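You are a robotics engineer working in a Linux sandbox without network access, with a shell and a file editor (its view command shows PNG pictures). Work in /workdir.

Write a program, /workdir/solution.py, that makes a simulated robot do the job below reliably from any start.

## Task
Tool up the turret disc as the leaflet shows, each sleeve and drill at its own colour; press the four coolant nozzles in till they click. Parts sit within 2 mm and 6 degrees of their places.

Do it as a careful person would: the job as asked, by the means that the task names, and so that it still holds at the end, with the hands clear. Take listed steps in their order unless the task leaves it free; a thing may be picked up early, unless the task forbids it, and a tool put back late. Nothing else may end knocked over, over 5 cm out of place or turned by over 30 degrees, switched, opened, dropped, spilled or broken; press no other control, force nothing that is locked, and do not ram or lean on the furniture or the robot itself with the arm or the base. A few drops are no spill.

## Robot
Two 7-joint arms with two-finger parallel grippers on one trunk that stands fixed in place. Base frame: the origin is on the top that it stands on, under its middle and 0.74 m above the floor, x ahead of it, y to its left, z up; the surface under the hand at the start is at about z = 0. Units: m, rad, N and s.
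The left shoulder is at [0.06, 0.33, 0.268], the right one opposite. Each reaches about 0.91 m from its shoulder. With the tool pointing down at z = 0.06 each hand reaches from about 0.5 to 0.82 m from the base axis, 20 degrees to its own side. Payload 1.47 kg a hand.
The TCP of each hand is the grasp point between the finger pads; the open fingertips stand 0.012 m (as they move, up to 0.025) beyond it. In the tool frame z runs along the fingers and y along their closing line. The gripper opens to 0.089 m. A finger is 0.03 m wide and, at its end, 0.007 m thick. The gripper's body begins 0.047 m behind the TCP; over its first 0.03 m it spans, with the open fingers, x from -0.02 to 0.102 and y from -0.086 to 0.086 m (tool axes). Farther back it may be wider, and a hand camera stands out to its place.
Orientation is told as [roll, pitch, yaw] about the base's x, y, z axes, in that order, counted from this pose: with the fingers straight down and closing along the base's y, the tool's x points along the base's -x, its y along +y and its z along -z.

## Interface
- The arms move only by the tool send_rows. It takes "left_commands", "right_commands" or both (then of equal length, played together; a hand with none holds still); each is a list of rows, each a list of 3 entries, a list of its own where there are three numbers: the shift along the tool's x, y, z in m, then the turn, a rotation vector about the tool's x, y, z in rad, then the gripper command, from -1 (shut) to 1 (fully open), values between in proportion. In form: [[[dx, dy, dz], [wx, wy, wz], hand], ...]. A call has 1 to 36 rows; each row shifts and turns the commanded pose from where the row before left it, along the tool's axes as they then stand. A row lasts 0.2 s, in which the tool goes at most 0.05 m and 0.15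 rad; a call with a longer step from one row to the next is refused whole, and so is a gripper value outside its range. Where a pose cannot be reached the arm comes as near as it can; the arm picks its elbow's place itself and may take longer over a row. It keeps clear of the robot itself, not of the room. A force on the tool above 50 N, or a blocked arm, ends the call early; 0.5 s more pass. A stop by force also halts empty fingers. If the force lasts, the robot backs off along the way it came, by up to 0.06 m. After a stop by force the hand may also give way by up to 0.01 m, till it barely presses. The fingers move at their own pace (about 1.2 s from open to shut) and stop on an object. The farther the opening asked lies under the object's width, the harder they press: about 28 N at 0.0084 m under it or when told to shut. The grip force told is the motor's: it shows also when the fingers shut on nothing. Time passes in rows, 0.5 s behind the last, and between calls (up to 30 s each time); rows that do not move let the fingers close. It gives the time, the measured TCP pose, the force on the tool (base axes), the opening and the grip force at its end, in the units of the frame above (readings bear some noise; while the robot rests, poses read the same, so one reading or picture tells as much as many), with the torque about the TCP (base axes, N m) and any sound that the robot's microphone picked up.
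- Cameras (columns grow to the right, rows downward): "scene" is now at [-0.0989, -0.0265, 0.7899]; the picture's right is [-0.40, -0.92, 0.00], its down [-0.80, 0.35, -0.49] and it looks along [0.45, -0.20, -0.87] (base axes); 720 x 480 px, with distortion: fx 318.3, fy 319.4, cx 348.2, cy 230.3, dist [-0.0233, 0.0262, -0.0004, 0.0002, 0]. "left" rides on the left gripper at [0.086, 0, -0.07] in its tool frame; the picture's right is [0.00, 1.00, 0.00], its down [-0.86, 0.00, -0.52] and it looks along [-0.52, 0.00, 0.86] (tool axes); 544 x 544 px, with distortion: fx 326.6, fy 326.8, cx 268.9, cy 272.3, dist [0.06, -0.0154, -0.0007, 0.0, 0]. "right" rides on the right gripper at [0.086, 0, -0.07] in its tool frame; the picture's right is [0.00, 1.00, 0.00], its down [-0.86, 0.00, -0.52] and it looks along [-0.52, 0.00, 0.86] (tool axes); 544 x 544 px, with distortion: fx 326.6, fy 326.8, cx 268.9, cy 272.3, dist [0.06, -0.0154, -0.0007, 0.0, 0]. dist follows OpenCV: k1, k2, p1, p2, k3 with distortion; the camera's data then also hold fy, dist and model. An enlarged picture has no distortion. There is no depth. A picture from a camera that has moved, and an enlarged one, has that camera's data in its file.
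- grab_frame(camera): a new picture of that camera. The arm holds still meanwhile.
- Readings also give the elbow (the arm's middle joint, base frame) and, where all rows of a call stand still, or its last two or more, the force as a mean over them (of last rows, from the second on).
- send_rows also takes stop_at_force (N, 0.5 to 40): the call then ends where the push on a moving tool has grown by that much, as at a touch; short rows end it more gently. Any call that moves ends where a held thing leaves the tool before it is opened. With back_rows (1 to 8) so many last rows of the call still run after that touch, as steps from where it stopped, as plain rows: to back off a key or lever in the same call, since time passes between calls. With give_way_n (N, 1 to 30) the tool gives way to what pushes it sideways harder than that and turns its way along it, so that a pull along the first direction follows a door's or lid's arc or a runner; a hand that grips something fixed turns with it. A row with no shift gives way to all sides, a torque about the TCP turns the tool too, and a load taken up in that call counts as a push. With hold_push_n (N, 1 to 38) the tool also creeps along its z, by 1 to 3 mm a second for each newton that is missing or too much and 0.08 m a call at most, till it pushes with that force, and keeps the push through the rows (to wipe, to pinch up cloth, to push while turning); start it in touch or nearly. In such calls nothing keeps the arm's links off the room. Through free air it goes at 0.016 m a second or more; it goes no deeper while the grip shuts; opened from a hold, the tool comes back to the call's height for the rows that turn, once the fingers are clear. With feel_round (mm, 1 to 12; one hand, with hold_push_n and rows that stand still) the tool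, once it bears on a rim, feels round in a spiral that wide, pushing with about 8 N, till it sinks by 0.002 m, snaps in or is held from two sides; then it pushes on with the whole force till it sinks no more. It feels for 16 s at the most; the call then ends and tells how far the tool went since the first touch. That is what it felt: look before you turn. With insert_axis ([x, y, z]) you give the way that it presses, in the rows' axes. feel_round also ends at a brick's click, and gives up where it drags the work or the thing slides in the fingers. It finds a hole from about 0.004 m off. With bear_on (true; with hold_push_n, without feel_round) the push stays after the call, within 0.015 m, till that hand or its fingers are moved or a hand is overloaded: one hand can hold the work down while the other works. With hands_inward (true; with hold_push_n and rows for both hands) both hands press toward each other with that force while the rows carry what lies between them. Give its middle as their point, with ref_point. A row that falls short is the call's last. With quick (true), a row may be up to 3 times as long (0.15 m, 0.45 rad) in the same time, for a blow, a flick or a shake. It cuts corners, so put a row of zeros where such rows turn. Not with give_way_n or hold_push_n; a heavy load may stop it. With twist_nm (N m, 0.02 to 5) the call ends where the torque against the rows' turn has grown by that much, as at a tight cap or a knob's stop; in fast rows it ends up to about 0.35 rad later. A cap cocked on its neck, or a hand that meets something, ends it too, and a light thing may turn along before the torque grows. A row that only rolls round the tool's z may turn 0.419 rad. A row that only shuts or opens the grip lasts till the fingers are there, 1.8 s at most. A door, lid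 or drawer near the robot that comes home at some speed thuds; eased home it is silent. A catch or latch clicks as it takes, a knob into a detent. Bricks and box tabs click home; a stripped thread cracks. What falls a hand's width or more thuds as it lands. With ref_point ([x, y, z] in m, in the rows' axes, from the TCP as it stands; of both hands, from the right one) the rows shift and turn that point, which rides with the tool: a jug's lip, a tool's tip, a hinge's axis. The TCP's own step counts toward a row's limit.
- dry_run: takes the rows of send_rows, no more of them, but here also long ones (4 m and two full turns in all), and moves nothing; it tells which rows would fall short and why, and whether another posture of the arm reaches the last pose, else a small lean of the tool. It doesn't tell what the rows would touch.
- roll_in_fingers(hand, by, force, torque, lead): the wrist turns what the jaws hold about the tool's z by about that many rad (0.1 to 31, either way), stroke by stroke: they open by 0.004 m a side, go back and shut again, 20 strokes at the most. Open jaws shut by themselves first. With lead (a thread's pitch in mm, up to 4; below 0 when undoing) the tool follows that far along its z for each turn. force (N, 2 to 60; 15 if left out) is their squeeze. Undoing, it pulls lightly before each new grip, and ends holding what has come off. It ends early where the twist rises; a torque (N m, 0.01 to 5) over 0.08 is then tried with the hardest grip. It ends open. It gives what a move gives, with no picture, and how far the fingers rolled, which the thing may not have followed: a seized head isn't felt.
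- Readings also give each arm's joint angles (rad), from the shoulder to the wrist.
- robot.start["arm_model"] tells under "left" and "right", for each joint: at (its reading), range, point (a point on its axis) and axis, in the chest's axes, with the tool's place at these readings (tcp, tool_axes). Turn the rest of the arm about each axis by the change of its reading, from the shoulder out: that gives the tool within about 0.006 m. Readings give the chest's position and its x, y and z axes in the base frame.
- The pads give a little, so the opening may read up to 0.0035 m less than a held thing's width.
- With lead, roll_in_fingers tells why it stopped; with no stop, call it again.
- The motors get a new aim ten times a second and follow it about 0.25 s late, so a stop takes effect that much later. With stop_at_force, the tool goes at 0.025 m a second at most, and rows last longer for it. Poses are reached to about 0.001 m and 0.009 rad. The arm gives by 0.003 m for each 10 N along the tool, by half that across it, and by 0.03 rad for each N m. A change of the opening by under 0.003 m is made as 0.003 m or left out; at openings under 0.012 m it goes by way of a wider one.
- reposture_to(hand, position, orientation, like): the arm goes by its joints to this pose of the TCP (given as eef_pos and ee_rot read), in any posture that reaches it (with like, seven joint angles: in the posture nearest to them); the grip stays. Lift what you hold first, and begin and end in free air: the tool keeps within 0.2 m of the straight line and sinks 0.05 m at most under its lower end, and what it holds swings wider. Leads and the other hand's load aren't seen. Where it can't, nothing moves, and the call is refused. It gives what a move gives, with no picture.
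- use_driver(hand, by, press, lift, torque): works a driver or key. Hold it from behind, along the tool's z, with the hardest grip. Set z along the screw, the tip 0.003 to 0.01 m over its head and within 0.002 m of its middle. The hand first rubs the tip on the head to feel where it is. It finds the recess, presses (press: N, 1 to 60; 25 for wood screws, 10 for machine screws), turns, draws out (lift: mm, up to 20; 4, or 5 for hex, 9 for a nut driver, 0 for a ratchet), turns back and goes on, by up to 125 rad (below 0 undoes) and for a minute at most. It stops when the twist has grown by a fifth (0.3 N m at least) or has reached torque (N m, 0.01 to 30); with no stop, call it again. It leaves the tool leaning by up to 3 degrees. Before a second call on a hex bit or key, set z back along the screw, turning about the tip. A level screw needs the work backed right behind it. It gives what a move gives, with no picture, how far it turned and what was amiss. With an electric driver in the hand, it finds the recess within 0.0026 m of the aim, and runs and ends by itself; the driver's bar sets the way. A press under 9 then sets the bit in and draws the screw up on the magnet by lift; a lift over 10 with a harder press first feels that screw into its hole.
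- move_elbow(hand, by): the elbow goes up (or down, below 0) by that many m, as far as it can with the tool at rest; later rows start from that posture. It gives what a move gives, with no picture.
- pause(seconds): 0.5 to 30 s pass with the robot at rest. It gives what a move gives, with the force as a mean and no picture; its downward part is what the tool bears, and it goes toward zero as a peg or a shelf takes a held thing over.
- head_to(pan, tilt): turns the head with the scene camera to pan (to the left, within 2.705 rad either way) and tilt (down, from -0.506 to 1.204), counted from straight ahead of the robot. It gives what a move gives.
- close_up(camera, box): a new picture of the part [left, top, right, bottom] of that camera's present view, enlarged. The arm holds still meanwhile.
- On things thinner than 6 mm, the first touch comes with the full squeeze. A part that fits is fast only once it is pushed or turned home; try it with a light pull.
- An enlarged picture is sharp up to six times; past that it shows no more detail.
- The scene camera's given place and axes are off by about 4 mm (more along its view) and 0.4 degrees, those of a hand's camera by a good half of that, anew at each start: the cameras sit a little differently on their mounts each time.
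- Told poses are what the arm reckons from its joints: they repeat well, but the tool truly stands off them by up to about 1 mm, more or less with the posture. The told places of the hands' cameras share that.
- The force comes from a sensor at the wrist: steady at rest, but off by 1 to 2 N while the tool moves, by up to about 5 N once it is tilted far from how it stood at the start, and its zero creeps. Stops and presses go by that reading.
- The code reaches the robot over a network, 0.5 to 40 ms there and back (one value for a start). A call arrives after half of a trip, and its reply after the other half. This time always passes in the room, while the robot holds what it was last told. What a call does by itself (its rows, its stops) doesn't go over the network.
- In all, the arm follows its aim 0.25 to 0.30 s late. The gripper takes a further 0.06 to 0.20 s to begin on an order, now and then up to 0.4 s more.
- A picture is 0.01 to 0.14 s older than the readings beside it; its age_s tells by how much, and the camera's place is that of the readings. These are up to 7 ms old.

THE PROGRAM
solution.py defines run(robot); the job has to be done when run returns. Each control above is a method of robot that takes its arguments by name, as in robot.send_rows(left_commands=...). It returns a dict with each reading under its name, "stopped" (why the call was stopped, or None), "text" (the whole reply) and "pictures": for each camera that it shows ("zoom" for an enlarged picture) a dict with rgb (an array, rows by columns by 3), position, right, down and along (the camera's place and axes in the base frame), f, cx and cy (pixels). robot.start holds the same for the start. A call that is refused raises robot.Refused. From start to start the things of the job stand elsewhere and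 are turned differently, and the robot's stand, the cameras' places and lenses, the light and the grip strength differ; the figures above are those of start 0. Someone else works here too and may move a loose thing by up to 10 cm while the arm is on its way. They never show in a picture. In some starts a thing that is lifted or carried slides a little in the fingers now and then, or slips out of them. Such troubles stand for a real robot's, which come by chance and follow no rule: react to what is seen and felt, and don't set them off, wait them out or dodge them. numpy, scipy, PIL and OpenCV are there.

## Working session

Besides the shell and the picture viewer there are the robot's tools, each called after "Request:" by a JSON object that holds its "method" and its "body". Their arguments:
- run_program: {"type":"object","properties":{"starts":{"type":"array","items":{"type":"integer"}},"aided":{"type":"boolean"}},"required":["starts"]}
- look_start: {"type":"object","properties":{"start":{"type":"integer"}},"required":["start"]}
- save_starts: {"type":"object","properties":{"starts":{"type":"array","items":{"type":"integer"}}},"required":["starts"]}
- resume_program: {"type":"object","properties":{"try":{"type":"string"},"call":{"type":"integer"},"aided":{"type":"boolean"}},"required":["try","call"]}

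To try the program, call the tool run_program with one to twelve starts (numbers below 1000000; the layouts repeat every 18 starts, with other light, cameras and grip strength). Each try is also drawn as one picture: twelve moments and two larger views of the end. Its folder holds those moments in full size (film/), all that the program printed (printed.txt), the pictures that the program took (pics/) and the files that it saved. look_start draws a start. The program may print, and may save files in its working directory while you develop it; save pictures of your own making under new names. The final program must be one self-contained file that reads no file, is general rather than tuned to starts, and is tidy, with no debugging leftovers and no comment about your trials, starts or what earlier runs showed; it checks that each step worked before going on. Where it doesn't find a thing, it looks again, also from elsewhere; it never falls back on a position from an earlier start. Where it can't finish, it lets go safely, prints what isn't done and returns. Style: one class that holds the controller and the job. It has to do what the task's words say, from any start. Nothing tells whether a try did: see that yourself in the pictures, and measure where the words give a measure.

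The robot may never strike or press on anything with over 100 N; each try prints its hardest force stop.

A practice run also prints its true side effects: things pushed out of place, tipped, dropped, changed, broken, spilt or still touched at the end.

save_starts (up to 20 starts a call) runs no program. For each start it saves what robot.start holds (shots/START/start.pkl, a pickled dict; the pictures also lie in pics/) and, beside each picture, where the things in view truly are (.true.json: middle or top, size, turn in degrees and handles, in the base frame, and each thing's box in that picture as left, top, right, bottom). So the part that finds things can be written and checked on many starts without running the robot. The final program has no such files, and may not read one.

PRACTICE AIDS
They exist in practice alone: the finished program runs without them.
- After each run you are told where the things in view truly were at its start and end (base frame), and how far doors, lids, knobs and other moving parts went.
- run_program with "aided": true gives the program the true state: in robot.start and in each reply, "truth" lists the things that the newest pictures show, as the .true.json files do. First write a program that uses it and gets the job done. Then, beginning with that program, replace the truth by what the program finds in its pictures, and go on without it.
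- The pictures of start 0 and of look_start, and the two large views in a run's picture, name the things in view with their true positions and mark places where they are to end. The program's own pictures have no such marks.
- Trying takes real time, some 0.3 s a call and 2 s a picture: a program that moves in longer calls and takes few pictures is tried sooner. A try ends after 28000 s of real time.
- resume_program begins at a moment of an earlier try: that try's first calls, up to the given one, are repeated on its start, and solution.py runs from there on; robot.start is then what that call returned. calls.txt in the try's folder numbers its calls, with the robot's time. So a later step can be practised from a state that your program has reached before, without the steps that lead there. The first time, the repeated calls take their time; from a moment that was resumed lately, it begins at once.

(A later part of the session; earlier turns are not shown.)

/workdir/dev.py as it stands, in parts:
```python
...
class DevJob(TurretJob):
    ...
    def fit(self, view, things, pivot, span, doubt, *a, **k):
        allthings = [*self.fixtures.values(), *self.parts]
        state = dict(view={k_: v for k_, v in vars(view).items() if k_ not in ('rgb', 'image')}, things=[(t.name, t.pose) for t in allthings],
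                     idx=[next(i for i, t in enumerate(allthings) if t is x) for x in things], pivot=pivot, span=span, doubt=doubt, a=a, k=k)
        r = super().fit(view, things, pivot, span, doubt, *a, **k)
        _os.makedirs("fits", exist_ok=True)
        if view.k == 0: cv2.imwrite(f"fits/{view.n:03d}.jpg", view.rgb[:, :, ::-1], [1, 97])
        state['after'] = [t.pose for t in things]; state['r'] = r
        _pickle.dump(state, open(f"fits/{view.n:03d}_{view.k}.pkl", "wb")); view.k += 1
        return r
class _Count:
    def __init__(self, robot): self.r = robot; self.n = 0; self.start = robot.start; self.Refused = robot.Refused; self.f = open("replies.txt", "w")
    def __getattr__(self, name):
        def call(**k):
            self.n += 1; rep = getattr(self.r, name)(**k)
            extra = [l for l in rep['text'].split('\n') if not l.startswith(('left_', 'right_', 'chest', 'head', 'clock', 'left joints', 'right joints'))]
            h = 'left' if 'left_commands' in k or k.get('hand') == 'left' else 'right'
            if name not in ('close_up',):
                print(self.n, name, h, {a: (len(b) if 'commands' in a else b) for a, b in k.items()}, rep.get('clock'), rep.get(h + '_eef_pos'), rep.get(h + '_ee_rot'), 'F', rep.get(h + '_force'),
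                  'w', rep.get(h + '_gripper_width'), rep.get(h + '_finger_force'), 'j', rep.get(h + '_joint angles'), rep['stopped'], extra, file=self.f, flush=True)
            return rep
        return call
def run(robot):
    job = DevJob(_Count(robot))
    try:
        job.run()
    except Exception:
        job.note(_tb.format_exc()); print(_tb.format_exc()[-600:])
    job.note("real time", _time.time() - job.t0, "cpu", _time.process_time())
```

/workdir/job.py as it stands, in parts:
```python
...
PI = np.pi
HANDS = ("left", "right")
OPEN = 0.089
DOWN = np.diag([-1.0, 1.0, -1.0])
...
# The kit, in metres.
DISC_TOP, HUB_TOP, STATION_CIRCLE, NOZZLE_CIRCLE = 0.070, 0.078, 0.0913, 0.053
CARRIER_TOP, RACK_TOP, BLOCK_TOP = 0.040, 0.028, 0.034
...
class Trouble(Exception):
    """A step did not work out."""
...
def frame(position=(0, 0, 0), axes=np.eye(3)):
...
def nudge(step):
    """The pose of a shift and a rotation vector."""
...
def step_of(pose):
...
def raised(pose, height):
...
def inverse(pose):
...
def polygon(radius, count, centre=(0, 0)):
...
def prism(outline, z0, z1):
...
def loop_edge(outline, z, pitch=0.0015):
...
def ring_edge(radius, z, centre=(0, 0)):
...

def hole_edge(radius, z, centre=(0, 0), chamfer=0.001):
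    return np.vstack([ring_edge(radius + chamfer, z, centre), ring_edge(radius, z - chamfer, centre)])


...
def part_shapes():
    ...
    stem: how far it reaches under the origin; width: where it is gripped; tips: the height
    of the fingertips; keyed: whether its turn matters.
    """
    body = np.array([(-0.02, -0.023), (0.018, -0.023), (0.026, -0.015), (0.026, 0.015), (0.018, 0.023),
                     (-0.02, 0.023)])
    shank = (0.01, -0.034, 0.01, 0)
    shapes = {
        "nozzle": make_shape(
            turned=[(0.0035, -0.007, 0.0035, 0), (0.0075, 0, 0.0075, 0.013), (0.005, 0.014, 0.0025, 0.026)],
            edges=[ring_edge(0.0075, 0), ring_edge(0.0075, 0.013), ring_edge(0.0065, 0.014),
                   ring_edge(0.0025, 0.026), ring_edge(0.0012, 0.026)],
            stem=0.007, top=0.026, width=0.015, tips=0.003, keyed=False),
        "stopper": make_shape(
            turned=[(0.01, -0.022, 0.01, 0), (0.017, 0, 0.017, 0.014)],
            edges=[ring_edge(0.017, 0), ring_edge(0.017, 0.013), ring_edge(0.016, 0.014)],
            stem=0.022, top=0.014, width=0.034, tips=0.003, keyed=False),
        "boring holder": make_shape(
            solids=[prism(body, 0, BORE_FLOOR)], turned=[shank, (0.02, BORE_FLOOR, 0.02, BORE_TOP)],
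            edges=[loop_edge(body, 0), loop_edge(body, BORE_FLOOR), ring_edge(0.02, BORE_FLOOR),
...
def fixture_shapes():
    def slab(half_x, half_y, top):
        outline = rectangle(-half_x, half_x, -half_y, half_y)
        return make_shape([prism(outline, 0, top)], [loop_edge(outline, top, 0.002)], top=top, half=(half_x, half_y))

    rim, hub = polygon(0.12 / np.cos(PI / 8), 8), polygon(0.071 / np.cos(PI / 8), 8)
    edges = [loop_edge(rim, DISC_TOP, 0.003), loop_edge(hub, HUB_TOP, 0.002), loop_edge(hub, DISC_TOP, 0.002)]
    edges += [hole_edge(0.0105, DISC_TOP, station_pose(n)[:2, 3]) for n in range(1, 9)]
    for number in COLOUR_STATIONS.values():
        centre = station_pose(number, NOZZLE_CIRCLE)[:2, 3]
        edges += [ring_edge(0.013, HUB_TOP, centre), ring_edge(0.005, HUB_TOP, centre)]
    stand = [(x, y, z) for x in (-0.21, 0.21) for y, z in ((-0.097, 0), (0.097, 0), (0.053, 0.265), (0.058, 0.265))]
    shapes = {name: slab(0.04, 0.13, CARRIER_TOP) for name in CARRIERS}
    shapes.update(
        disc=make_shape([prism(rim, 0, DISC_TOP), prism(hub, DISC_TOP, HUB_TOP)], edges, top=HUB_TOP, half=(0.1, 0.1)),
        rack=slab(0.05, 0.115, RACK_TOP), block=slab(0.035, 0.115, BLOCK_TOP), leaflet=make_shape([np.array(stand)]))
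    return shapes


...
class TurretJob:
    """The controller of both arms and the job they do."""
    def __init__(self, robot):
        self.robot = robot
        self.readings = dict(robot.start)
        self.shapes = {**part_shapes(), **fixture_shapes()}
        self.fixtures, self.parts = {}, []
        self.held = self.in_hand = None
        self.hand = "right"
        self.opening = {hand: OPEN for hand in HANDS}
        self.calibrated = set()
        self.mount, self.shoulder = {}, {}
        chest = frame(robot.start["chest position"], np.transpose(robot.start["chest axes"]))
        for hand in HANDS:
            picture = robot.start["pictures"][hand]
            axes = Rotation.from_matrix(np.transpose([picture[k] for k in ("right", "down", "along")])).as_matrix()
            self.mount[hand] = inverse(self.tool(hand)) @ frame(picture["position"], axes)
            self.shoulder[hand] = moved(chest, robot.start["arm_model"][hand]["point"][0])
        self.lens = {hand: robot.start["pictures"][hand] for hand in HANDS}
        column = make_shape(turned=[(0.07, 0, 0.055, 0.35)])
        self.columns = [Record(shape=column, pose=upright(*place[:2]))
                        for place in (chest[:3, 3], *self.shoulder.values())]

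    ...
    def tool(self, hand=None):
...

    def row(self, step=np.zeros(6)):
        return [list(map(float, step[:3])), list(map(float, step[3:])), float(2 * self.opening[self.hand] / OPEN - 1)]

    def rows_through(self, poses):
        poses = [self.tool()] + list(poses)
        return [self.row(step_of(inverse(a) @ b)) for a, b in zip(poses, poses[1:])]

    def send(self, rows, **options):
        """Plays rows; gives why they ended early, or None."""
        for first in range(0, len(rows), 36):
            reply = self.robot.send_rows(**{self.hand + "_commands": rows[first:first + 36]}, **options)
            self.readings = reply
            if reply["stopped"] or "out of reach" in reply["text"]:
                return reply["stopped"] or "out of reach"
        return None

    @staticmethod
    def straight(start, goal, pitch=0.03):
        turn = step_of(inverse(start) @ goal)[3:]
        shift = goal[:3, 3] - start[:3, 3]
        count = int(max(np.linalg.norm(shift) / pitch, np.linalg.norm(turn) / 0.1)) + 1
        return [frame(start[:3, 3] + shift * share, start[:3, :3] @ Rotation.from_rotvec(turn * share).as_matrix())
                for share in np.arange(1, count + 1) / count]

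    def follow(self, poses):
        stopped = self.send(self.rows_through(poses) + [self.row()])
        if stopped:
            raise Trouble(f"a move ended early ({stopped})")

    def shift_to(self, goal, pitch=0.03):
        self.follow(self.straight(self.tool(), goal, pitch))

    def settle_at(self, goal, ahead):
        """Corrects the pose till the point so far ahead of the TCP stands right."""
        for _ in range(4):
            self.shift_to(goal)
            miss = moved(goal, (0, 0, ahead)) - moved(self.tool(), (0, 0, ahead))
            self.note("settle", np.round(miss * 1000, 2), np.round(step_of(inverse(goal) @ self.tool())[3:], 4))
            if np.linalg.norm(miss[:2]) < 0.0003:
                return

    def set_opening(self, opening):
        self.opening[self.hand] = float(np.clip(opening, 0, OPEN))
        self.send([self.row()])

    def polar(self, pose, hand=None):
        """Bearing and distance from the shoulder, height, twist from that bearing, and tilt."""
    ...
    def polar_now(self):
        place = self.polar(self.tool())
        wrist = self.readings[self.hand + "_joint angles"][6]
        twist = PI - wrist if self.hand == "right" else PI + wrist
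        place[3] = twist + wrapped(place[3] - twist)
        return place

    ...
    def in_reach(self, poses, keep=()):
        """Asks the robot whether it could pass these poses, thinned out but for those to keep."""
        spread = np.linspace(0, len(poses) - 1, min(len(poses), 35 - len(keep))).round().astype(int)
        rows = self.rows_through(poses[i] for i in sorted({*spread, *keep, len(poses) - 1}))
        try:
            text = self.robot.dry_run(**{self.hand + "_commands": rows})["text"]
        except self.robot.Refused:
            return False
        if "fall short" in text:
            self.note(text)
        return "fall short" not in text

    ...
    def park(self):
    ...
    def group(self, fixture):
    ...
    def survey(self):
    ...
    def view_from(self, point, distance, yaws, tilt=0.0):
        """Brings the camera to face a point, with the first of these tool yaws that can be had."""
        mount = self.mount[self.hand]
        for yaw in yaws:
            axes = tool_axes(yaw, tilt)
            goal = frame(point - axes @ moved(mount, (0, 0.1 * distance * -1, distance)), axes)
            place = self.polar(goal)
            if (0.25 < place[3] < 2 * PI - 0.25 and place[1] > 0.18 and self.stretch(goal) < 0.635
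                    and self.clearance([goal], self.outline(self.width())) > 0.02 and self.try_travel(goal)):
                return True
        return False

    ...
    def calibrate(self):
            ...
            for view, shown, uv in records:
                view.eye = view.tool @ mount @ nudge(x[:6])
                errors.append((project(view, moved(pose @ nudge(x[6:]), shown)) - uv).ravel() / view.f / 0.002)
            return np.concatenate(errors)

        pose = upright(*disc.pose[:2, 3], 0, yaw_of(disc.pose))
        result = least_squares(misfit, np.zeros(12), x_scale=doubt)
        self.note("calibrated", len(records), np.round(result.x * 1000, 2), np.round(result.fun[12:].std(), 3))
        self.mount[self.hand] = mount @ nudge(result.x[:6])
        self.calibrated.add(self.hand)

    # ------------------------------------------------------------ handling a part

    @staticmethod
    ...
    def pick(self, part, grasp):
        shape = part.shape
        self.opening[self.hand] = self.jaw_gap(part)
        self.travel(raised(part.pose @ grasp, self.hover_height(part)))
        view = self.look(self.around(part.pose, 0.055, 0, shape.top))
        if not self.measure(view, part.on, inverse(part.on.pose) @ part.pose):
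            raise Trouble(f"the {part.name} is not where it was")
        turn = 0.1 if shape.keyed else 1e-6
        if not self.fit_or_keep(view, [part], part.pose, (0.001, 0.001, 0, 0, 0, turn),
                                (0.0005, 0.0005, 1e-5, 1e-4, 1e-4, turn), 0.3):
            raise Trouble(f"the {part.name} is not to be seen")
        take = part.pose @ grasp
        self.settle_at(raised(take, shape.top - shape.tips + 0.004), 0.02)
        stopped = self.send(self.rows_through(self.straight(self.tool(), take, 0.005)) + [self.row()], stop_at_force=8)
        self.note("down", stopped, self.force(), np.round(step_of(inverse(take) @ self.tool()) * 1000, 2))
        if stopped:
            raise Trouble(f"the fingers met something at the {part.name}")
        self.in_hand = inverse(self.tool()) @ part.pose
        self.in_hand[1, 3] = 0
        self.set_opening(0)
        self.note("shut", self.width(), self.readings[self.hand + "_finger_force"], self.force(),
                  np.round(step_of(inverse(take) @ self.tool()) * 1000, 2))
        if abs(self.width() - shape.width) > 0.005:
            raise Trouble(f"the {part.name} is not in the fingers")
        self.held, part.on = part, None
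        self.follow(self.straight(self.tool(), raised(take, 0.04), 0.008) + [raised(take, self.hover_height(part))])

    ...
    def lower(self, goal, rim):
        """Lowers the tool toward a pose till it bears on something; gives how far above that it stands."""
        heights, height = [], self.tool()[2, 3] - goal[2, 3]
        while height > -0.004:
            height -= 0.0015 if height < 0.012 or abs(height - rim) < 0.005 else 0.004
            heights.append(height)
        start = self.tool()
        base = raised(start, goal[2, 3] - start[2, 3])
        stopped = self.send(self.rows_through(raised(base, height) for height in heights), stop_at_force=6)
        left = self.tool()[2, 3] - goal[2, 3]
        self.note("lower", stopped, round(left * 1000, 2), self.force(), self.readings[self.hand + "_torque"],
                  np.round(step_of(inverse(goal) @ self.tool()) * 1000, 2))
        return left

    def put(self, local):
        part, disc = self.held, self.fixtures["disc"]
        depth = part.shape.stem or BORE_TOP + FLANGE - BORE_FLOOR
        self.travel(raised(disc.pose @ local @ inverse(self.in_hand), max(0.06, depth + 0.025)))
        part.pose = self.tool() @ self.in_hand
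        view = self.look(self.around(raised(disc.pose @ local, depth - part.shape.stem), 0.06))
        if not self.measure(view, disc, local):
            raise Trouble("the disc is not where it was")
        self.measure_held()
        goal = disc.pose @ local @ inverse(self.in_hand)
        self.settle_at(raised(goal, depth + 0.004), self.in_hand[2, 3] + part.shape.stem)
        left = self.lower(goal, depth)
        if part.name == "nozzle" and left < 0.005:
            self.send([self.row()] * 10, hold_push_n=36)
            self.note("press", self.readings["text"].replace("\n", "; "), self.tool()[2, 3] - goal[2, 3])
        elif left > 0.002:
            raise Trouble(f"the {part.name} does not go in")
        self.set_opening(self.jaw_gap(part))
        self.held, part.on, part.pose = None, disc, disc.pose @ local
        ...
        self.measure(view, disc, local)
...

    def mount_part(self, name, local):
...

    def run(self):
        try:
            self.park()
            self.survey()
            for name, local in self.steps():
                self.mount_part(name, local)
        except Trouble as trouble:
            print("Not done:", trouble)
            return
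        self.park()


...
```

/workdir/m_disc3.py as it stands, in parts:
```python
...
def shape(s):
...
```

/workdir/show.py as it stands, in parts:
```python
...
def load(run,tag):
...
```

```bash
cd /workdir; cat runs/009_start0/log.txt | sed 's/\[0, 0, 0\]/-/g'
```

```text
[0.3099, -0.2572, 0.1607] [-0.002, 0.0, -0.784]
 - - 89.0 [0.31, -0.2573, 0.1608] [-0.002, 0.0, -0.784] [0.152, -0.693, 0.133, 2.829, 0.099, 1.004, -2.155]
 - - 90.0 [0.31, -0.2573, 0.1608] [-0.002, 0.0, -0.784] [0.152, -0.693, 0.133, 2.829, 0.099, 1.004, -2.155]
 - [0.002, 0, 0] 90.9 [0.31, -0.2573, 0.1608] [-0.002, 0.0, -0.784] [0.152, -0.693, 0.133, 2.829, 0.099, 1.004, -2.155]
 - [0.002, 0, 0] 91.9 [0.31, -0.2573, 0.1608] [-0.002, 0.0, -0.784] [0.152, -0.693, 0.133, 2.829, 0.099, 1.004, -2.155]
 - [0.002, 0, 0] 92.8 [0.31, -0.2573, 0.1608] [-0.002, 0.0, -0.784] [0.152, -0.693, 0.133, 2.829, 0.099, 1.004, -2.155]
 - [0.002, 0, 0] 93.8 [0.31, -0.2572, 0.1607] [-0.01, -0.004, -0.784] [0.15, -0.688, 0.14, 2.824, 0.094, 1.007, -2.15]
 - [0.002, 0, 0] 94.7 [0.31, -0.2572, 0.1607] [-0.01, -0.004, -0.784] [0.152, -0.688, 0.14, 2.824, 0.094, 1.007, -2.15]
 - [0.002, 0, 0] 95.7 [0.31, -0.2572, 0.1607] [-0.008, -0.004, -0.784] [0.152, -0.688, 0.14, 2.824, 0.094, 1.007, -2.15]
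 - [-0.002, 0, 0] 96.6 [0.31, -0.2572, 0.1607] [-0.01, -0.004, -0.784] [0.152, -0.688, 0.14, 2.824, 0.094, 1.007, -2.15]
 - [-0.002, 0, 0] 97.6 [0.31, -0.2572, 0.1607] [-0.008, -0.004, -0.784] [0.152, -0.688, 0.14, 2.824, 0.094, 1.007, -2.15]
 - [-0.002, 0, 0] 98.5 [0.31, -0.2572, 0.1607] [-0.01, -0.004, -0.784] [0.152, -0.688, 0.14, 2.824, 0.094, 1.007, -2.15]
 - [-0.002, 0, 0] 99.5 [0.31, -0.2572, 0.1606] [-0.001, 0.0, -0.784] [0.152, -0.693, 0.133, 2.829, 0.099, 1.004, -2.155]
 - [-0.002, 0, 0] 100.4 [0.31, -0.2573, 0.1605] [-0.001, 0.0, -0.784] [0.152, -0.693, 0.133, 2.829, 0.099, 1.004, -2.155]
 - [-0.002, 0, 0] 101.4 [0.31, -0.2573, 0.1605] [-0.001, 0.0, -0.784] [0.152, -0.693, 0.133, 2.829, 0.099, 1.004, -2.155]
 - [0, 0, 0.002] 102.3 [0.31, -0.2573, 0.1605] [-0.001, 0.0, -0.784] [0.152, -0.693, 0.133, 2.829, 0.099, 1.004, -2.155]
 - [0, 0, 0.002] 103.3 [0.31, -0.2571, 0.1615] [-0.002, -0.002, -0.792] [0.15, -0.695, 0.134, 2.827, 0.099, 1.007, -2.149]
 - [0, 0, 0.002] 104.2 [0.31, -0.2571, 0.1614] [-0.002, 0.0, -0.792] [0.15, -0.695, 0.134, 2.827, 0.099, 1.007, -2.149]
 - [0, 0, 0.002] 105.2 [0.31, -0.2571, 0.1614] [-0.002, 0.0, -0.792] [0.15, -0.695, 0.134, 2.827, 0.099, 1.007, -2.149]
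 - [0, 0, 0.002] 106.1 [0.31, -0.2571, 0.1614] [-0.002, 0.0, -0.792] [0.15, -0.695, 0.134, 2.827, 0.099, 1.007, -2.149]
 - [0, 0, -0.002] 107.1 [0.31, -0.2571, 0.1614] [-0.002, 0.0, -0.792] [0.15, -0.695, 0.134, 2.827, 0.099, 1.007, -2.149]
 - [0, 0, -0.002] 108.0 [0.31, -0.2571, 0.1614] [-0.002, 0.0, -0.792] [0.15, -0.695, 0.134, 2.827, 0.099, 1.007, -2.149]
 - [0, 0, -0.002] 109.0 [0.31, -0.2571, 0.1614] [-0.002, 0.0, -0.792] [0.15, -0.695, 0.134, 2.827, 0.099, 1.007, -2.149]
 - [0, 0, -0.002] 109.9 [0.31, -0.2571, 0.1614] [-0.002, 0.0, -0.792] [0.15, -0.695, 0.134, 2.827, 0.099, 1.007, -2.149]
 - [0, 0, -0.002] 110.9 [0.31, -0.2571, 0.1613] [-0.001, 0.0, -0.784] [0.154, -0.693, 0.133, 2.827, 0.098, 1.005, -2.155]
 [0.0003, 0, 0] - 111.8 [0.31, -0.2571, 0.1613] [-0.001, 0.0, -0.784] [0.154, -0.693, 0.133, 2.827, 0.098, 1.005, -2.155]
 [0.0003, 0, 0] - 112.8 [0.3105, -0.2563, 0.1614] [-0.001, -0.002, -0.784] [0.154, -0.691, 0.134, 2.826, 0.099, 1.004, -2.154]
 [0.0003, 0, 0] - 113.7 [0.3105, -0.2564, 0.1614] [-0.001, 0.0, -0.784] [0.154, -0.691, 0.134, 2.826, 0.099, 1.004, -2.154]
 [0.0003, 0, 0] - 114.7 [0.3093, -0.2558, 0.161] [-0.001, 0.0, -0.784] [0.155, -0.695, 0.134, 2.829, 0.099, 1.005, -2.152]
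 [0.0003, 0, 0] - 115.6 [0.3094, -0.2558, 0.161] [-0.001, 0.0, -0.784] [0.155, -0.695, 0.134, 2.829, 0.099, 1.005, -2.152]
 [0.0003, 0, 0] - 116.6 [0.3094, -0.2558, 0.161] [-0.001, 0.0, -0.784] [0.155, -0.695, 0.134, 2.829, 0.099, 1.005, -2.152]
 [-0.0003, 0, 0] - 117.5 [0.3094, -0.2558, 0.161] [-0.001, 0.0, -0.784] [0.155, -0.695, 0.134, 2.829, 0.099, 1.005, -2.152]
 [-0.0003, 0, 0] - 118.5 [0.3094, -0.2558, 0.161] [-0.001, 0.0, -0.784] [0.155, -0.695, 0.134, 2.829, 0.099, 1.005, -2.152]
 [-0.0003, 0, 0] - 119.4 [0.3094, -0.2558, 0.1611] [-0.001, 0.0, -0.784] [0.155, -0.695, 0.134, 2.829, 0.099, 1.005, -2.152]
 [-0.0003, 0, 0] - 120.4 [0.3106, -0.2563, 0.1607] [-0.001, 0.0, -0.784] [0.154, -0.689, 0.134, 2.827, 0.099, 1.004, -2.154]
 [-0.0003, 0, 0] - 121.3 [0.3106, -0.2563, 0.1607] [-0.001, -0.002, -0.784] [0.154, -0.689, 0.134, 2.827, 0.099, 1.004, -2.154]
 [-0.0003, 0, 0] - 122.3 [0.3106, -0.2563, 0.1607] [-0.001, 0.0, -0.784] [0.154, -0.689, 0.134, 2.827, 0.099, 1.004, -2.154]
 [0, 0, 0.01] - 123.2 [0.3101, -0.2576, 0.1508] [-0.001, 0.0, -0.784] [0.155, -0.674, 0.133, 2.848, 0.099, 0.965, -2.155]
 [0, 0, 0.01] - 124.2 [0.3102, -0.2574, 0.141] [-0.001, 0.0, -0.784] [0.157, -0.651, 0.134, 2.866, 0.099, 0.927, -2.154]
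 [0, 0, -0.01] - 125.1 [0.3105, -0.2564, 0.1508] [-0.001, -0.002, -0.784] [0.159, -0.672, 0.133, 2.848, 0.098, 0.963, -2.152]
 [0, 0, -0.01] - 126.1 [0.3098, -0.2568, 0.1611] [-0.001, -0.002, -0.784] [0.161, -0.693, 0.127, 2.827, 0.094, 1.005, -2.15]
 [0, 0.01, 0] - 127.0 [0.3171, -0.2498, 0.1607] [-0.001, 0.0, -0.784] [0.166, -0.651, 0.138, 2.805, 0.099, 0.986, -2.136]
 [0, 0.01, 0] - 128.0 [0.3243, -0.2423, 0.1605] [-0.001, -0.002, -0.784] [0.171, -0.609, 0.15, 2.78, 0.103, 0.969, -2.122]
 [0, -0.01, 0] - 128.9 [0.3172, -0.2496, 0.1608] [-0.001, 0.0, -0.784] [0.168, -0.649, 0.136, 2.805, 0.098, 0.986, -2.135]
 [0, -0.01, 0] - 129.9 [0.3108, -0.2572, 0.1605] [-0.001, -0.002, -0.784] [0.162, -0.688, 0.122, 2.827, 0.089, 1.0, -2.149]
 - - 131.6 [0.3109, -0.2571, 0.1606] [-0.001, -0.002, -0.784] [0.162, -0.688, 0.122, 2.827, 0.091, 1.0, -2.149]
```

```bash
cd /workdir; cat > tail_x.py <<'EOF'

def run(robot):
    np.set_printoptions(suppress=True,precision=1,linewidth=200)
    f=open('log.txt','w')
    def M(r): return frame(r['right_eef_pos'],Rotation.from_euler('xyz',r['right_ee_rot']).as_matrix()@DOWN)
    C=C0=M(robot.start); rng=np.random.default_rng(1)
    def go(poses,tag,still=1,**k):
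        nonlocal C
        rows=[]
        for p in poses:
            s=step_of(inverse(C)@p); C=p; rows.append([list(map(float,s[:3])),list(map(float,s[3:])),-1])
        r=robot.send_rows(right_commands=rows+[[[0,0,0],[0,0,0],-1]]*still,**k)
        e=step_of(inverse(C)@M(r))
        print(tag,r['clock'],e*1000,r['right_joint angles'],file=f)
    for mode in range(4):
      for i in range(6):
        go(TurretJob.straight(C,raised(C0,0.0)),'  up')
        G=raised(C0,-0.042)@nudge(np.r_[rng.uniform(-.003,.003,2),0,rng.uniform(-.01,.01,3)])
        if mode==0: go(TurretJob.straight(C,G),'plain')
        if mode==1: go(TurretJob.straight(C,G),'still4',4)
        if mode==2: go(TurretJob.straight(C,raised(G,0.009))+[raised(G,0.006),raised(G,0.003),G],'small')
        if mode==3: go(TurretJob.straight(C,G@nudge([0,0,-0.01,0,0,0.04]))+[G],'turn')
EOF
cat job.py tail_x.py > solution.py
```

```text
(no output)
```

Request:
{"method": "resume_program", "body": {"try": "008_start0", "call": 53}}

```text
start 0: the program ran to its end; ended at 151 s after 48 calls; force stops 0; side effects: none; picture: runs/010_start0/film.png
truly, at the start (base frame, m): black roughing holder middle [0.303, -0.418, 0.035], turned -84.0 degrees; silver finishing holder middle [0.172, -0.054, 0.035], turned 97.0 degrees; gold threading holder middle [0.295, -0.039, 0.035], turned 97.0 degrees; orange blanking stopper middle [0.425, -0.388, 0.036], turned -84.0 degrees; boring holder middle [0.236, -0.062, 0.041], turned 97.0 degrees; boring holder middle [0.359, -0.046, 0.041], turned 97.0 degrees; boring holder middle [0.24, -0.412, 0.041], turned -84.0 degrees; boring holder middle [0.363, -0.398, 0.041], turned -84.0 degrees; green reducing sleeve middle [0.204, -0.543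, 0.023], turned -87.0 degrees; machine reamer middle [0.224, 0.071, 0.063], turned -73.0 degrees; red reducing sleeve middle [0.26, -0.54, 0.023], turned -87.0 degrees; spotting drill middle [0.277, 0.088, 0.049], turned -73.0 degrees; yellow reducing sleeve middle [0.316, -0.536, 0.023], turned -87.0 degrees; core drill middle [0.331, 0.104, 0.054], turned -73.0 degrees; blue reducing sleeve middle [0.148, -0.546, 0.023], turned -87.0 degrees; stub drill middle [0.384, 0.121, 0.059], turned -73.0 degrees
truly, at the end (base frame, m): black roughing holder middle [0.303, -0.418, 0.035], turned -84.0 degrees; silver finishing holder middle [0.172, -0.054, 0.035], turned 97.0 degrees; gold threading holder middle [0.295, -0.039, 0.035], turned 97.0 degrees; orange blanking stopper middle [0.425, -0.388, 0.036], turned -84.0 degrees; boring holder middle [0.236, -0.062, 0.041], turned 97.0 degrees; boring holder middle [0.359, -0.046, 0.041], turned 97.0 degrees; boring holder middle [0.24, -0.412, 0.041], turned -84.0 degrees; boring holder middle [0.363, -0.398, 0.041], turned -84.0 degrees; green reducing sleeve middle [0.204, -0.543, 0.023], turned -87.0 degrees; machine reamer middle [0.224, 0.071, 0.063], turned -73.0 degrees; red reducing sleeve middle [0.26, -0.54, 0.023], turned -87.0 degrees; spotting drill middle [0.277, 0.088, 0.049], turned -73.0 degrees; yellow reducing sleeve middle [0.316, -0.536, 0.023], turned -87.0 degrees; core drill middle [0.331, 0.104, 0.054], turned -73.0 degrees; stub drill middle [0.384, 0.121, 0.059], turned -73.0 degrees; coolant nozzle middle [0.335, -0.265, 0.086], turned 72.0 degrees
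```

```bash
cd /workdir; cat runs/010_start0/log.txt | cut -c1-130
```

```text
  up 89.0 [-0.1 -0.  -0.1  0.   0.   0. ] [0.152, -0.693, 0.133, 2.829, 0.099, 1.004, -2.155]
plain 90.2 [-0.4  0.1 -0.4 -1.9 -2.   3.8] [0.162, -0.588, 0.133, 2.901, 0.112, 0.826, -2.161]
  up 91.3 [-0.6  0.4 -0.7 -4.   0.  -0. ] [0.164, -0.693, 0.119, 2.829, 0.091, 1.004, -2.152]
plain 92.5 [-0.3  0.3 -0.2  1.8 -5.   0.5] [0.173, -0.586, 0.129, 2.901, 0.093, 0.826, -2.149]
  up 93.6 [-0.1 -0.1 -0.3  1.  -3.  -1. ] [0.155, -0.693, 0.133, 2.827, 0.094, 1.005, -2.152]
plain 94.8 [ 0.3  0.3 -0.7 -3.6 -2.8  3.9] [0.169, -0.604, 0.133, 2.909, 0.11, 0.833, -2.152]
  up 95.9 [ 0.4  0.2 -0.5 -2.  -2.   0. ] [0.168, -0.696, 0.119, 2.831, 0.089, 1.004, -2.145]
plain 97.1 [ 0.5  0.1 -0.3 -0.  -3.1  4.8] [0.175, -0.613, 0.126, 2.915, 0.089, 0.833, -2.14]
  up 98.2 [-0.1  0.5 -0.8 -2.  -0.  -0. ] [0.155, -0.691, 0.129, 2.827, 0.096, 1.005, -2.154]
plain 99.4 [-0.   0.3 -0.7  0.3 -2.6 -1.2] [0.164, -0.602, 0.134, 2.906, 0.108, 0.841, -2.147]
  up 100.5 [ 0.4  0.4 -0.3  2.  -2.  -2. ] [0.168, -0.689, 0.12, 2.827, 0.086, 1.004, -2.143]
plain 101.7 [ 0.3 -0.  -0.7  0.5  3.8  4.6] [0.176, -0.606, 0.129, 2.911, 0.096, 0.831, -2.128]
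  up 102.8 [-0.1  0.4 -1.   2.  -2.   3. ] [0.155, -0.691, 0.131, 2.826, 0.096, 1.007, -2.149]
still4 104.6 [-0.   0.3 -0.1 -4.5 -0.5  0.7] [0.162, -0.606, 0.129, 2.911, 0.105, 0.838, -2.154]
  up 105.7 [-0.1  0.4 -0.5  1.  -2.   3. ] [0.168, -0.689, 0.12, 2.826, 0.087, 1.005, -2.142]
still4 107.5 [ 0.3  0.2 -0.7 -0.6 -0.2  3.8] [0.18, -0.616, 0.126, 2.916, 0.093, 0.841, -2.142]
  up 108.6 [-0.1  0.2 -0.6 -2.  -4.   3. ] [0.157, -0.696, 0.129, 2.831, 0.094, 1.002, -2.149]
still4 110.4 [-0.1  0.5 -0.4 -3.9  0.8 -3.8] [0.169, -0.592, 0.14, 2.902, 0.101, 0.827, -2.138]
  up 111.5 [ 0.3  0.7 -1.  -2.  -4.   3. ] [0.169, -0.695, 0.119, 2.827, 0.086, 1.004, -2.14]
still4 113.3 [ 0.3  0.4 -0.1 -4.   0.1  5.6] [0.154, -0.599, 0.154, 2.906, 0.106, 0.831, -2.136]
  up 114.4 [ 0.1  0.6 -0.4  0.  -2.   1. ] [0.161, -0.691, 0.127, 2.827, 0.093, 1.004, -2.147]
still4 116.2 [-0.   0.3 -0.9 -0.8 -3.1  4.2] [0.173, -0.597, 0.127, 2.904, 0.106, 0.829, -2.152]
  up 117.3 [ 0.2  0.1 -0.9 -2.  -2.  -2. ] [0.15, -0.696, 0.136, 2.829, 0.103, 1.005, -2.161]
still4 119.1 [ 0.8  0.1 -0.5 -0.2 -3.5 -1.4] [0.154, -0.574, 0.143, 2.889, 0.103, 0.836, -2.155]
  up 120.2 [ 0.1  0.6 -0.4 -2.  -0.  -2. ] [0.161, -0.691, 0.124, 2.827, 0.093, 1.004, -2.152]
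small 122.0 [ 0.   0.3 -0.1  0.1 -2.4 -0.7] [0.162, -0.599, 0.126, 2.908, 0.094, 0.838, -2.149]
  up 123.1 [ 0.1  0.1 -0.3  3.   2.   6. ] [0.15, -0.689, 0.136, 2.826, 0.101, 1.009, -2.15]
small 124.9 [ 0.3  0.5 -0.1  0.2 -4.1 -3.3] [0.155, -0.595, 0.138, 2.904, 0.103, 0.836, -2.152]
  up 126.0 [-0.   0.3 -0.5 -2.  -2.   5. ] [0.162, -0.693, 0.124, 2.829, 0.091, 1.005, -2.143]
small 127.8 [ 0.1  0.5 -0.4 -0.9 -2.4  3.2] [0.164, -0.586, 0.133, 2.897, 0.087, 0.834, -2.136]
  up 128.9 [-0.1  0.5 -0.5  2.   0.   5. ] [0.152, -0.689, 0.134, 2.826, 0.099, 1.007, -2.15]
small 130.7 [ 0.2  0.3 -0.5 -3.4 -3.5 -0.7] [0.154, -0.579, 0.138, 2.892, 0.099, 0.836, -2.15]
  up 131.8 [ 0.4  0.1 -0.8  0.  -2.   5. ] [0.164, -0.695, 0.124, 2.829, 0.091, 1.007, -2.142]
small 133.6 [-0.3  0.  -0.1 -3.4 -1.2 -1.6] [0.171, -0.607, 0.133, 2.913, 0.093, 0.834, -2.135]
  up 134.7 [ 0.  -0.3 -0.6  0.  -1.   5. ] [0.154, -0.696, 0.133, 2.829, 0.098, 1.007, -2.149]
small 136.5 [ 0.1 -0.3 -0.4 -0.3 -0.5  5.7] [0.159, -0.592, 0.134, 2.902, 0.101, 0.822, -2.154]
  up 137.6 [ 0.1  0.4 -0.7 -5.  -2.   2. ] [0.166, -0.696, 0.12, 2.831, 0.091, 1.002, -2.147]
turn 139.0 [ 0.1  0.2  0.  -1.9  2.9  2.8] [0.175, -0.613, 0.129, 2.916, 0.093, 0.831, -2.142]
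  up 140.1 [ 0.4  0.4 -1.  -4.  -2.  -2. ] [0.152, -0.698, 0.134, 2.829, 0.101, 1.004, -2.157]
turn 141.5 [ 0.3  0.  -0.1 -2.7  2.4  5.5] [0.155, -0.607, 0.14, 2.911, 0.106, 0.836, -2.149]
  up 142.6 [ 0.4 -0.  -0.9  0.   0.   1. ] [0.162, -0.695, 0.122, 2.827, 0.093, 1.007, -2.149]
turn 144.0 [-0.  -0.1 -0.4 -5.4  1.4  1.8] [0.169, -0.597, 0.129, 2.904, 0.099, 0.84, -2.14]
  up 145.1 [ 0.4  0.1 -0.7 -2.   2.  -1. ] [0.154, -0.695, 0.131, 2.827, 0.101, 1.007, -2.157]
turn 146.5 [ 0.4 -0.3  0.3  0.1  1.1  1.2] [0.162, -0.593, 0.127, 2.904, 0.11, 0.833, -2.169]
  up 147.5 [ 0.5  0.1 -0.6 -4.   0.   5. ] [0.164, -0.696, 0.122, 2.831, 0.093, 1.004, -2.145]
turn 148.9 [ 0.7  0.1 -0.5 -0.2  1.7  4. ] [0.168, -0.606, 0.115, 2.911, 0.099, 0.836, -2.154]
  up 150.0 [-0.   0.3 -1.1 -7.  -0.   8. ] [0.175, -0.698, 0.108, 2.831, 0.086, 1.004, -2.138]
turn 151.4 [ 0.2  0.1 -0.6 -0.4  0.7  3.9] [0.178, -0.593, 0.106, 2.904, 0.086, 0.833, -2.145]
```

```bash
cd /workdir; ls runs/010_start0 runs/010_start0/film; tail -52 runs/010_start0/calls.txt | cut -c1-200 | awk 'NR<6 || /stop/'; cat runs/010_start0/printed.txt
```

```text
runs/010_start0:
calls.txt
film
film.png
log.txt
printed.txt
solution.py

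runs/010_start0/film:
00_84s.png
01_90s.png
02_96s.png
03_102s.png
04_107s.png
05_113s.png
06_120s.png
07_128s.png
08_135s.png
09_143s.png
10_151s.png
11_151s.png
50 82.1 s send_rows
51 84.3 s send_rows
52 84.3 s dry_run
53 88.1 s send_rows
54 89.0 s send_rows
```

View /workdir/runs/010_start0/film.png

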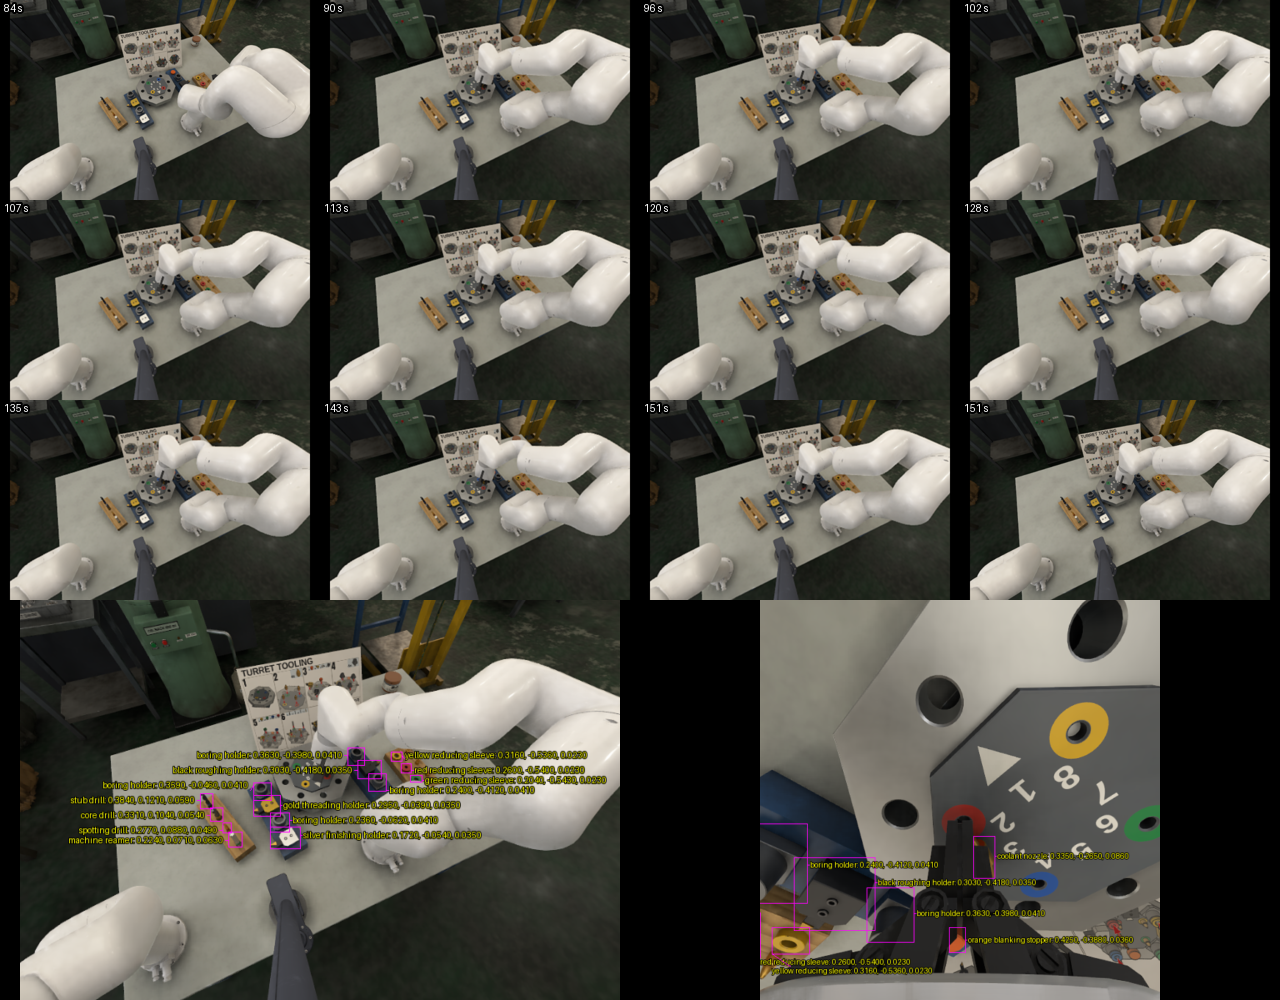

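```bash
cd /workdir; python3 - <<'EOF'
import re
s=open('job.py').read()
def rep(a,b,n=1):
    global s
    assert s.count(a)>=1,a
    s=s.replace(a,b)
rep("0.070, 0.078, 0.0913, 0.053","0.070, 0.078, 0.092, 0.053")
rep("def hole_edge(radius, z, centre=(0, 0), chamfer=0.001):","def hole_edge(radius, z, centre=(0, 0), chamfer=0.0012):")
rep("polygon(0.071 / np.cos(PI / 8), 8)","polygon(0.0714 / np.cos(PI / 8), 8)")
rep("loop_edge(hub, HUB_TOP, 0.002)","loop_edge(hub, HUB_TOP - 0.0013, 0.002)")
rep("hole_edge(0.0105, DISC_TOP,","hole_edge(0.0102, DISC_TOP,")
rep("ring_edge(0.005, HUB_TOP, centre)]","hole_edge(0.0042, HUB_TOP, centre)]")
rep("prism(hub, DISC_TOP, HUB_TOP)]","prism(hub, DISC_TOP, HUB_TOP - 0.0013)]")
rep("turned=[(0.0035, -0.007, 0.0035, 0), (0.0075, 0, 0.0075, 0.013), (0.005, 0.014, 0.0025, 0.026)]","turned=[(0.004, -0.007, 0.004, 0), (0.0075, 0, 0.0075, 0.013), (0.0058, 0.014, 0.0023, 0.026)]")
rep("ring_edge(0.0025, 0.026)","ring_edge(0.0023, 0.026)")
a=s.index("    def row(self, step"); b=s.index("    @staticmethod\n    def straight")
s=s[:a]+'''    def rows_through(self, poses):
        grip = float(2 * self.opening[self.hand] / OPEN - 1)
        poses = [self.aim[self.hand], *poses]
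        steps = [step_of(inverse(a) @ b).tolist() for a, b in zip(poses, poses[1:])]
        return {self.hand + "_commands": [[step[:3], step[3:], grip] for step in steps]}

    def send(self, poses, **options):
        """Plays rows through the poses and keeps track of the commanded pose; gives why they ended early."""
        for first in range(0, len(poses), 36):
            chunk = poses[first:first + 36]
            self.readings = self.robot.send_rows(**self.rows_through(chunk), **options)
            stopped = self.readings["stopped"] or ("out of reach" if "out of reach" in self.readings["text"] else None)
            miss = step_of(inverse(chunk[-1]) @ self.tool())
            miss[:3] *= 1 if stopped or np.linalg.norm(miss[:3]) > 0.0015 else 0.5
            miss[3:] *= 1 if np.linalg.norm(miss[3:]) > 0.03 else 0.1
            self.aim[self.hand] = chunk[-1] @ nudge(miss)
            if stopped:
                return stopped
        return None

    def stay(self, rows=1, **options):
        return self.send([self.aim[self.hand]] * rows, **options)

'''+s[b:]
rep('''        stopped = self.send(self.rows_through(poses) + [self.row()])
        if stopped:
            raise Trouble(f"a move ended early ({stopped})")''','''        stopped = self.send(poses + poses[-1:])
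        if stopped:
            raise Trouble(f"a move ended early ({stopped})")''')
rep("self.follow(self.straight(self.tool(), goal, pitch))","self.follow(self.straight(self.aim[self.hand], goal, pitch))")
a=s.index("    def settle_at"); b=s.index("    def set_opening")
s=s[:a]+s[b:]
rep("        self.send([self.row()])\n","        self.stay()\n")
rep('''        rows = self.rows_through(poses[i] for i in''','''        rows = self.rows_through(poses[i] for i in''')
rep('self.robot.dry_run(**{self.hand + "_commands": rows})','self.robot.dry_run(**rows)')
rep("        self.calibrated = set()\n","        self.aim = {hand: self.tool(hand) for hand in HANDS}\n        self.calibrated = set()\n")
rep("place = self.polar(self.tool())","place = self.polar(self.aim[self.hand])")
rep('''        self.settle_at(raised(take, shape.top - shape.tips + 0.004), 0.02)
        stopped = self.send(self.rows_through(self.straight(self.tool(), take, 0.005)) + [self.row()], stop_at_force=8)''','''        over = raised(take, shape.top - shape.tips + 0.004)
        self.shift_to(over)
        stopped = self.send(self.straight(over, take, 0.005) + [take], stop_at_force=8)''')
rep("self.follow(self.straight(self.tool(), raised(take, 0.04), 0.008)","self.follow(self.straight(take, raised(take, 0.04), 0.008)")
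rep('''        heights, height = [], self.tool()[2, 3] - goal[2, 3]''','''        heights, height = [], self.aim[self.hand][2, 3] - goal[2, 3]''')
rep('''        start = self.tool()
        base = raised(start, goal[2, 3] - start[2, 3])
        stopped = self.send(self.rows_through(raised(base, height) for height in heights), stop_at_force=6)''','''        stopped = self.send([raised(goal, height) for height in heights], stop_at_force=6)''')
rep("self.settle_at(raised(goal, depth + 0.004), self.in_hand[2, 3] + part.shape.stem)","self.shift_to(raised(goal, depth + 0.004))")
rep('''if part.name == "nozzle" and left < 0.005:
            self.send([self.row()] * 10, hold_push_n=36)''','''if part.name == "nozzle" and left < 0.006:
            self.stay(10, hold_push_n=36)''')
rep("0.1 * distance * -1","-0.1 * distance")
rep("self.mount[self.hand] = mount @ nudge(result.x[:6])\n","self.mount[self.hand] = mount @ nudge(result.x[:6])\n        change = pose @ nudge(result.x[6:]) @ inverse(disc.pose)\n        for thing in self.group(disc):\n            thing.pose = change @ thing.pose\n")
rep('''    def run(self):
        try:
            self.park()
            self.survey()
            for name, local in self.steps():
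                self.mount_part(name, local)
''','''    def run(self):
        try:
            if not self.fixtures:
                self.park()
                self.survey()
            while self.todo:
                self.mount_part(*self.todo[0])
                self.todo.pop(0)
''')
rep("        self.held = self.in_hand = None\n","        self.todo = self.steps()\n        self.held = self.in_hand = None\n")
open('job.py','w').write(s)
d=open('dev.py').read()
d=d.replace("view.rgb[:, :, ::-1], [1, 97]","view.rgb[:, :, ::-1].astype(np.uint8), [1, 97]")
d=d.replace("class _Count:","""    def mount_part(self, *a, **k):
        _os.makedirs("states", exist_ok=True)
        state = {k_: v for k_, v in vars(self).items() if k_ not in ('robot', 'logf', 'readings', 't0')}
        state['lens'] = {h: {k_: (v if k_ != 'rgb' else v[:, :1]) for k_, v in l.items()} for h, l in self.lens.items()}
        _pickle.dump(state, open(f"states/{self.robot.n:04d}.pkl", "wb"))
        return super().mount_part(*a, **k)
class _Count:""")
d=d.replace("""    try:
        job.run()""","""    if robot.start.get('clock', 0) > 1:
        path = open('/workdir/RESUME').read().strip(); state = _pickle.load(open(path, 'rb')); state.pop('shapes')
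        vars(job).update(state); job.robot.n = int(path[-8:-4])
        for t in [*job.fixtures.values(), *job.parts]: t.shape = job.shapes[t.name]
    try:
        job.run()""")
open('dev.py','w').write(d)
EOF
./build
```

```text
(no output)
```

Request:
{"method": "run_program", "body": {"starts": [0]}}

```text
start 0: the program ran to its end; ended at 93 s after 57 calls; force stops 0; side effects: turret nozzle6 is still touched; picture: runs/011_start0/film.png
truly, at the start (base frame, m): black roughing holder middle [0.303, -0.418, 0.035], turned -84.0 degrees; silver finishing holder middle [0.172, -0.054, 0.035], turned 97.0 degrees; gold threading holder middle [0.295, -0.039, 0.035], turned 97.0 degrees; orange blanking stopper middle [0.425, -0.388, 0.036], turned -84.0 degrees; boring holder middle [0.236, -0.062, 0.041], turned 97.0 degrees; boring holder middle [0.359, -0.046, 0.041], turned 97.0 degrees; boring holder middle [0.24, -0.412, 0.041], turned -84.0 degrees; boring holder middle [0.363, -0.398, 0.041], turned -84.0 degrees; green reducing sleeve middle [0.204, -0.543, 0.023], turned -87.0 degrees; machine reamer middle [0.224, 0.071, 0.063], turned -73.0 degrees; red reducing sleeve middle [0.26, -0.54, 0.023], turned -87.0 degrees; spotting drill middle [0.277, 0.088, 0.049], turned -73.0 degrees; yellow reducing sleeve middle [0.316, -0.536, 0.023], turned -87.0 degrees; core drill middle [0.331, 0.104, 0.054], turned -73.0 degrees; blue reducing sleeve middle [0.148, -0.546, 0.023], turned -87.0 degrees; stub drill middle [0.384, 0.121, 0.059], turned -73.0 degrees
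truly, at the end (base frame, m): black roughing holder middle [0.303, -0.418, 0.035], turned -84.0 degrees; silver finishing holder middle [0.172, -0.054, 0.035], turned 97.0 degrees; gold threading holder middle [0.295, -0.039, 0.035], turned 97.0 degrees; orange blanking stopper middle [0.425, -0.388, 0.036], turned -84.0 degrees; boring holder middle [0.236, -0.062, 0.041], turned 97.0 degrees; boring holder middle [0.359, -0.046, 0.041], turned 97.0 degrees; boring holder middle [0.24, -0.412, 0.041], turned -84.0 degrees; boring holder middle [0.363, -0.398, 0.041], turned -84.0 degrees; green reducing sleeve middle [0.204, -0.543, 0.023], turned -87.0 degrees; machine reamer middle [0.224, 0.071, 0.063], turned -73.0 degrees; red reducing sleeve middle [0.26, -0.54, 0.023], turned -87.0 degrees; spotting drill middle [0.277, 0.088, 0.049], turned -73.0 degrees; yellow reducing sleeve middle [0.316, -0.536, 0.023], turned -87.0 degrees; core drill middle [0.331, 0.104, 0.054], turned -73.0 degrees; stub drill middle [0.384, 0.121, 0.059], turned -73.0 degrees; coolant nozzle middle [0.313, -0.257, 0.093], turned -14.0 degrees
Not done: the nozzle does not go in
```

```bash
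cd /workdir; grep -v "spot\|colours" runs/011_start0/log.txt | cut -c1-260 | sed 's/the force on the tool changed by as much as was asked; the commanded pose now lies on the row.s line, as far along as the tool got/F/'
```

```text
[23s c11 v4] leaflet 0.6175355629105912 [ 0.595 -0.306  0.    -0.    -0.    -1.631]
[34s c15 v5] fit disc 1667 0.88 [ 1.84 -1.27 -2.87 -3.8  -2.82  1.48]
[44s c19 v6] fit disc 1406 0.96 [ 0.49  2.27  0.71 -0.16 -6.96 -2.38]
[47s c22 v7] fit disc 1486 0.94 [-0.67  1.88  0.52  0.08 -7.02 -1.31]
[51s c25 v8] fit disc 1467 0.96 [-3.13  1.63  0.52  8.18  1.45 -1.25]
[55s c28 v9] fit disc 1459 0.95 [-2.44 -0.79  0.44 -3.18  7.42  0.2 ]
[60s c31 v10] fit disc 1474 0.94 [ 0.    0.2   0.35 -6.81 -3.48  0.21]
[62s c34 v11] fit disc 1476 0.94 [-0.07 -0.81  0.39 -8.32 -2.25  0.6 ]
[66s c37 v12] fit disc 1429 0.92 [-3.62 -1.93  0.83 -4.46  8.34 -1.36]
[70s c40 v13] fit disc 1485 0.94 [-3.52  2.09  0.35  6.05  3.64 -1.04]
[70s c40 v13] calibrated 8 [ 1.05  1.8  -1.34 -4.39 -5.92 -0.64 -1.74  0.62  0.01  0.11 -0.28 -3.02] 0.302
[75s c43 v14] fit rack 1581 0.88 [-6.18  5.45 -0.61 -0.28  2.51 54.04]
[75s c44 v14] ===== nozzle right [-1.24  0.28  0.06  5.48 -0.  ] [0.28 0.26 0.11 5.22 0.  ]
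[79s c47 v15] fit rack 462 0.76 [-0.23  0.14  0.26  3.74  3.98  2.03]
[79s c47 v15] fit nozzle 129 0.85 [ 0.22 -0.17  0.    0.   -0.    0.  ]
[82s c49 v15] down None [ 0.5 -0.1  0.1] [-0.06  0.55 -0.37  0.    0.    5.67]
[84s c50 v15] shut 0.0147 27.6 [ 0.5 -0.1  0.2] [-0.06  0.55 -0.37  0.    0.    5.67]
[90s c54 v16] fit disc 397 0.9 [-0.1   0.09 -0.11  1.6  -1.11  0.98]
[90s c55 v17] fit nozzle 81 0.63 [  0.68   0.04  -0.88  -0.39 -29.94  -0.  ]
[93s c57 v17] lower stopped in row 6 (right hand): F 6.14 [0.6 0.2 0.7] [-0.02, 0.08, 0.01] [-0.23 -0.02 -6.14  2.    0.    2.37]
[93s c57 v17] real time 112.82156896591187 cpu 12.610444117
```

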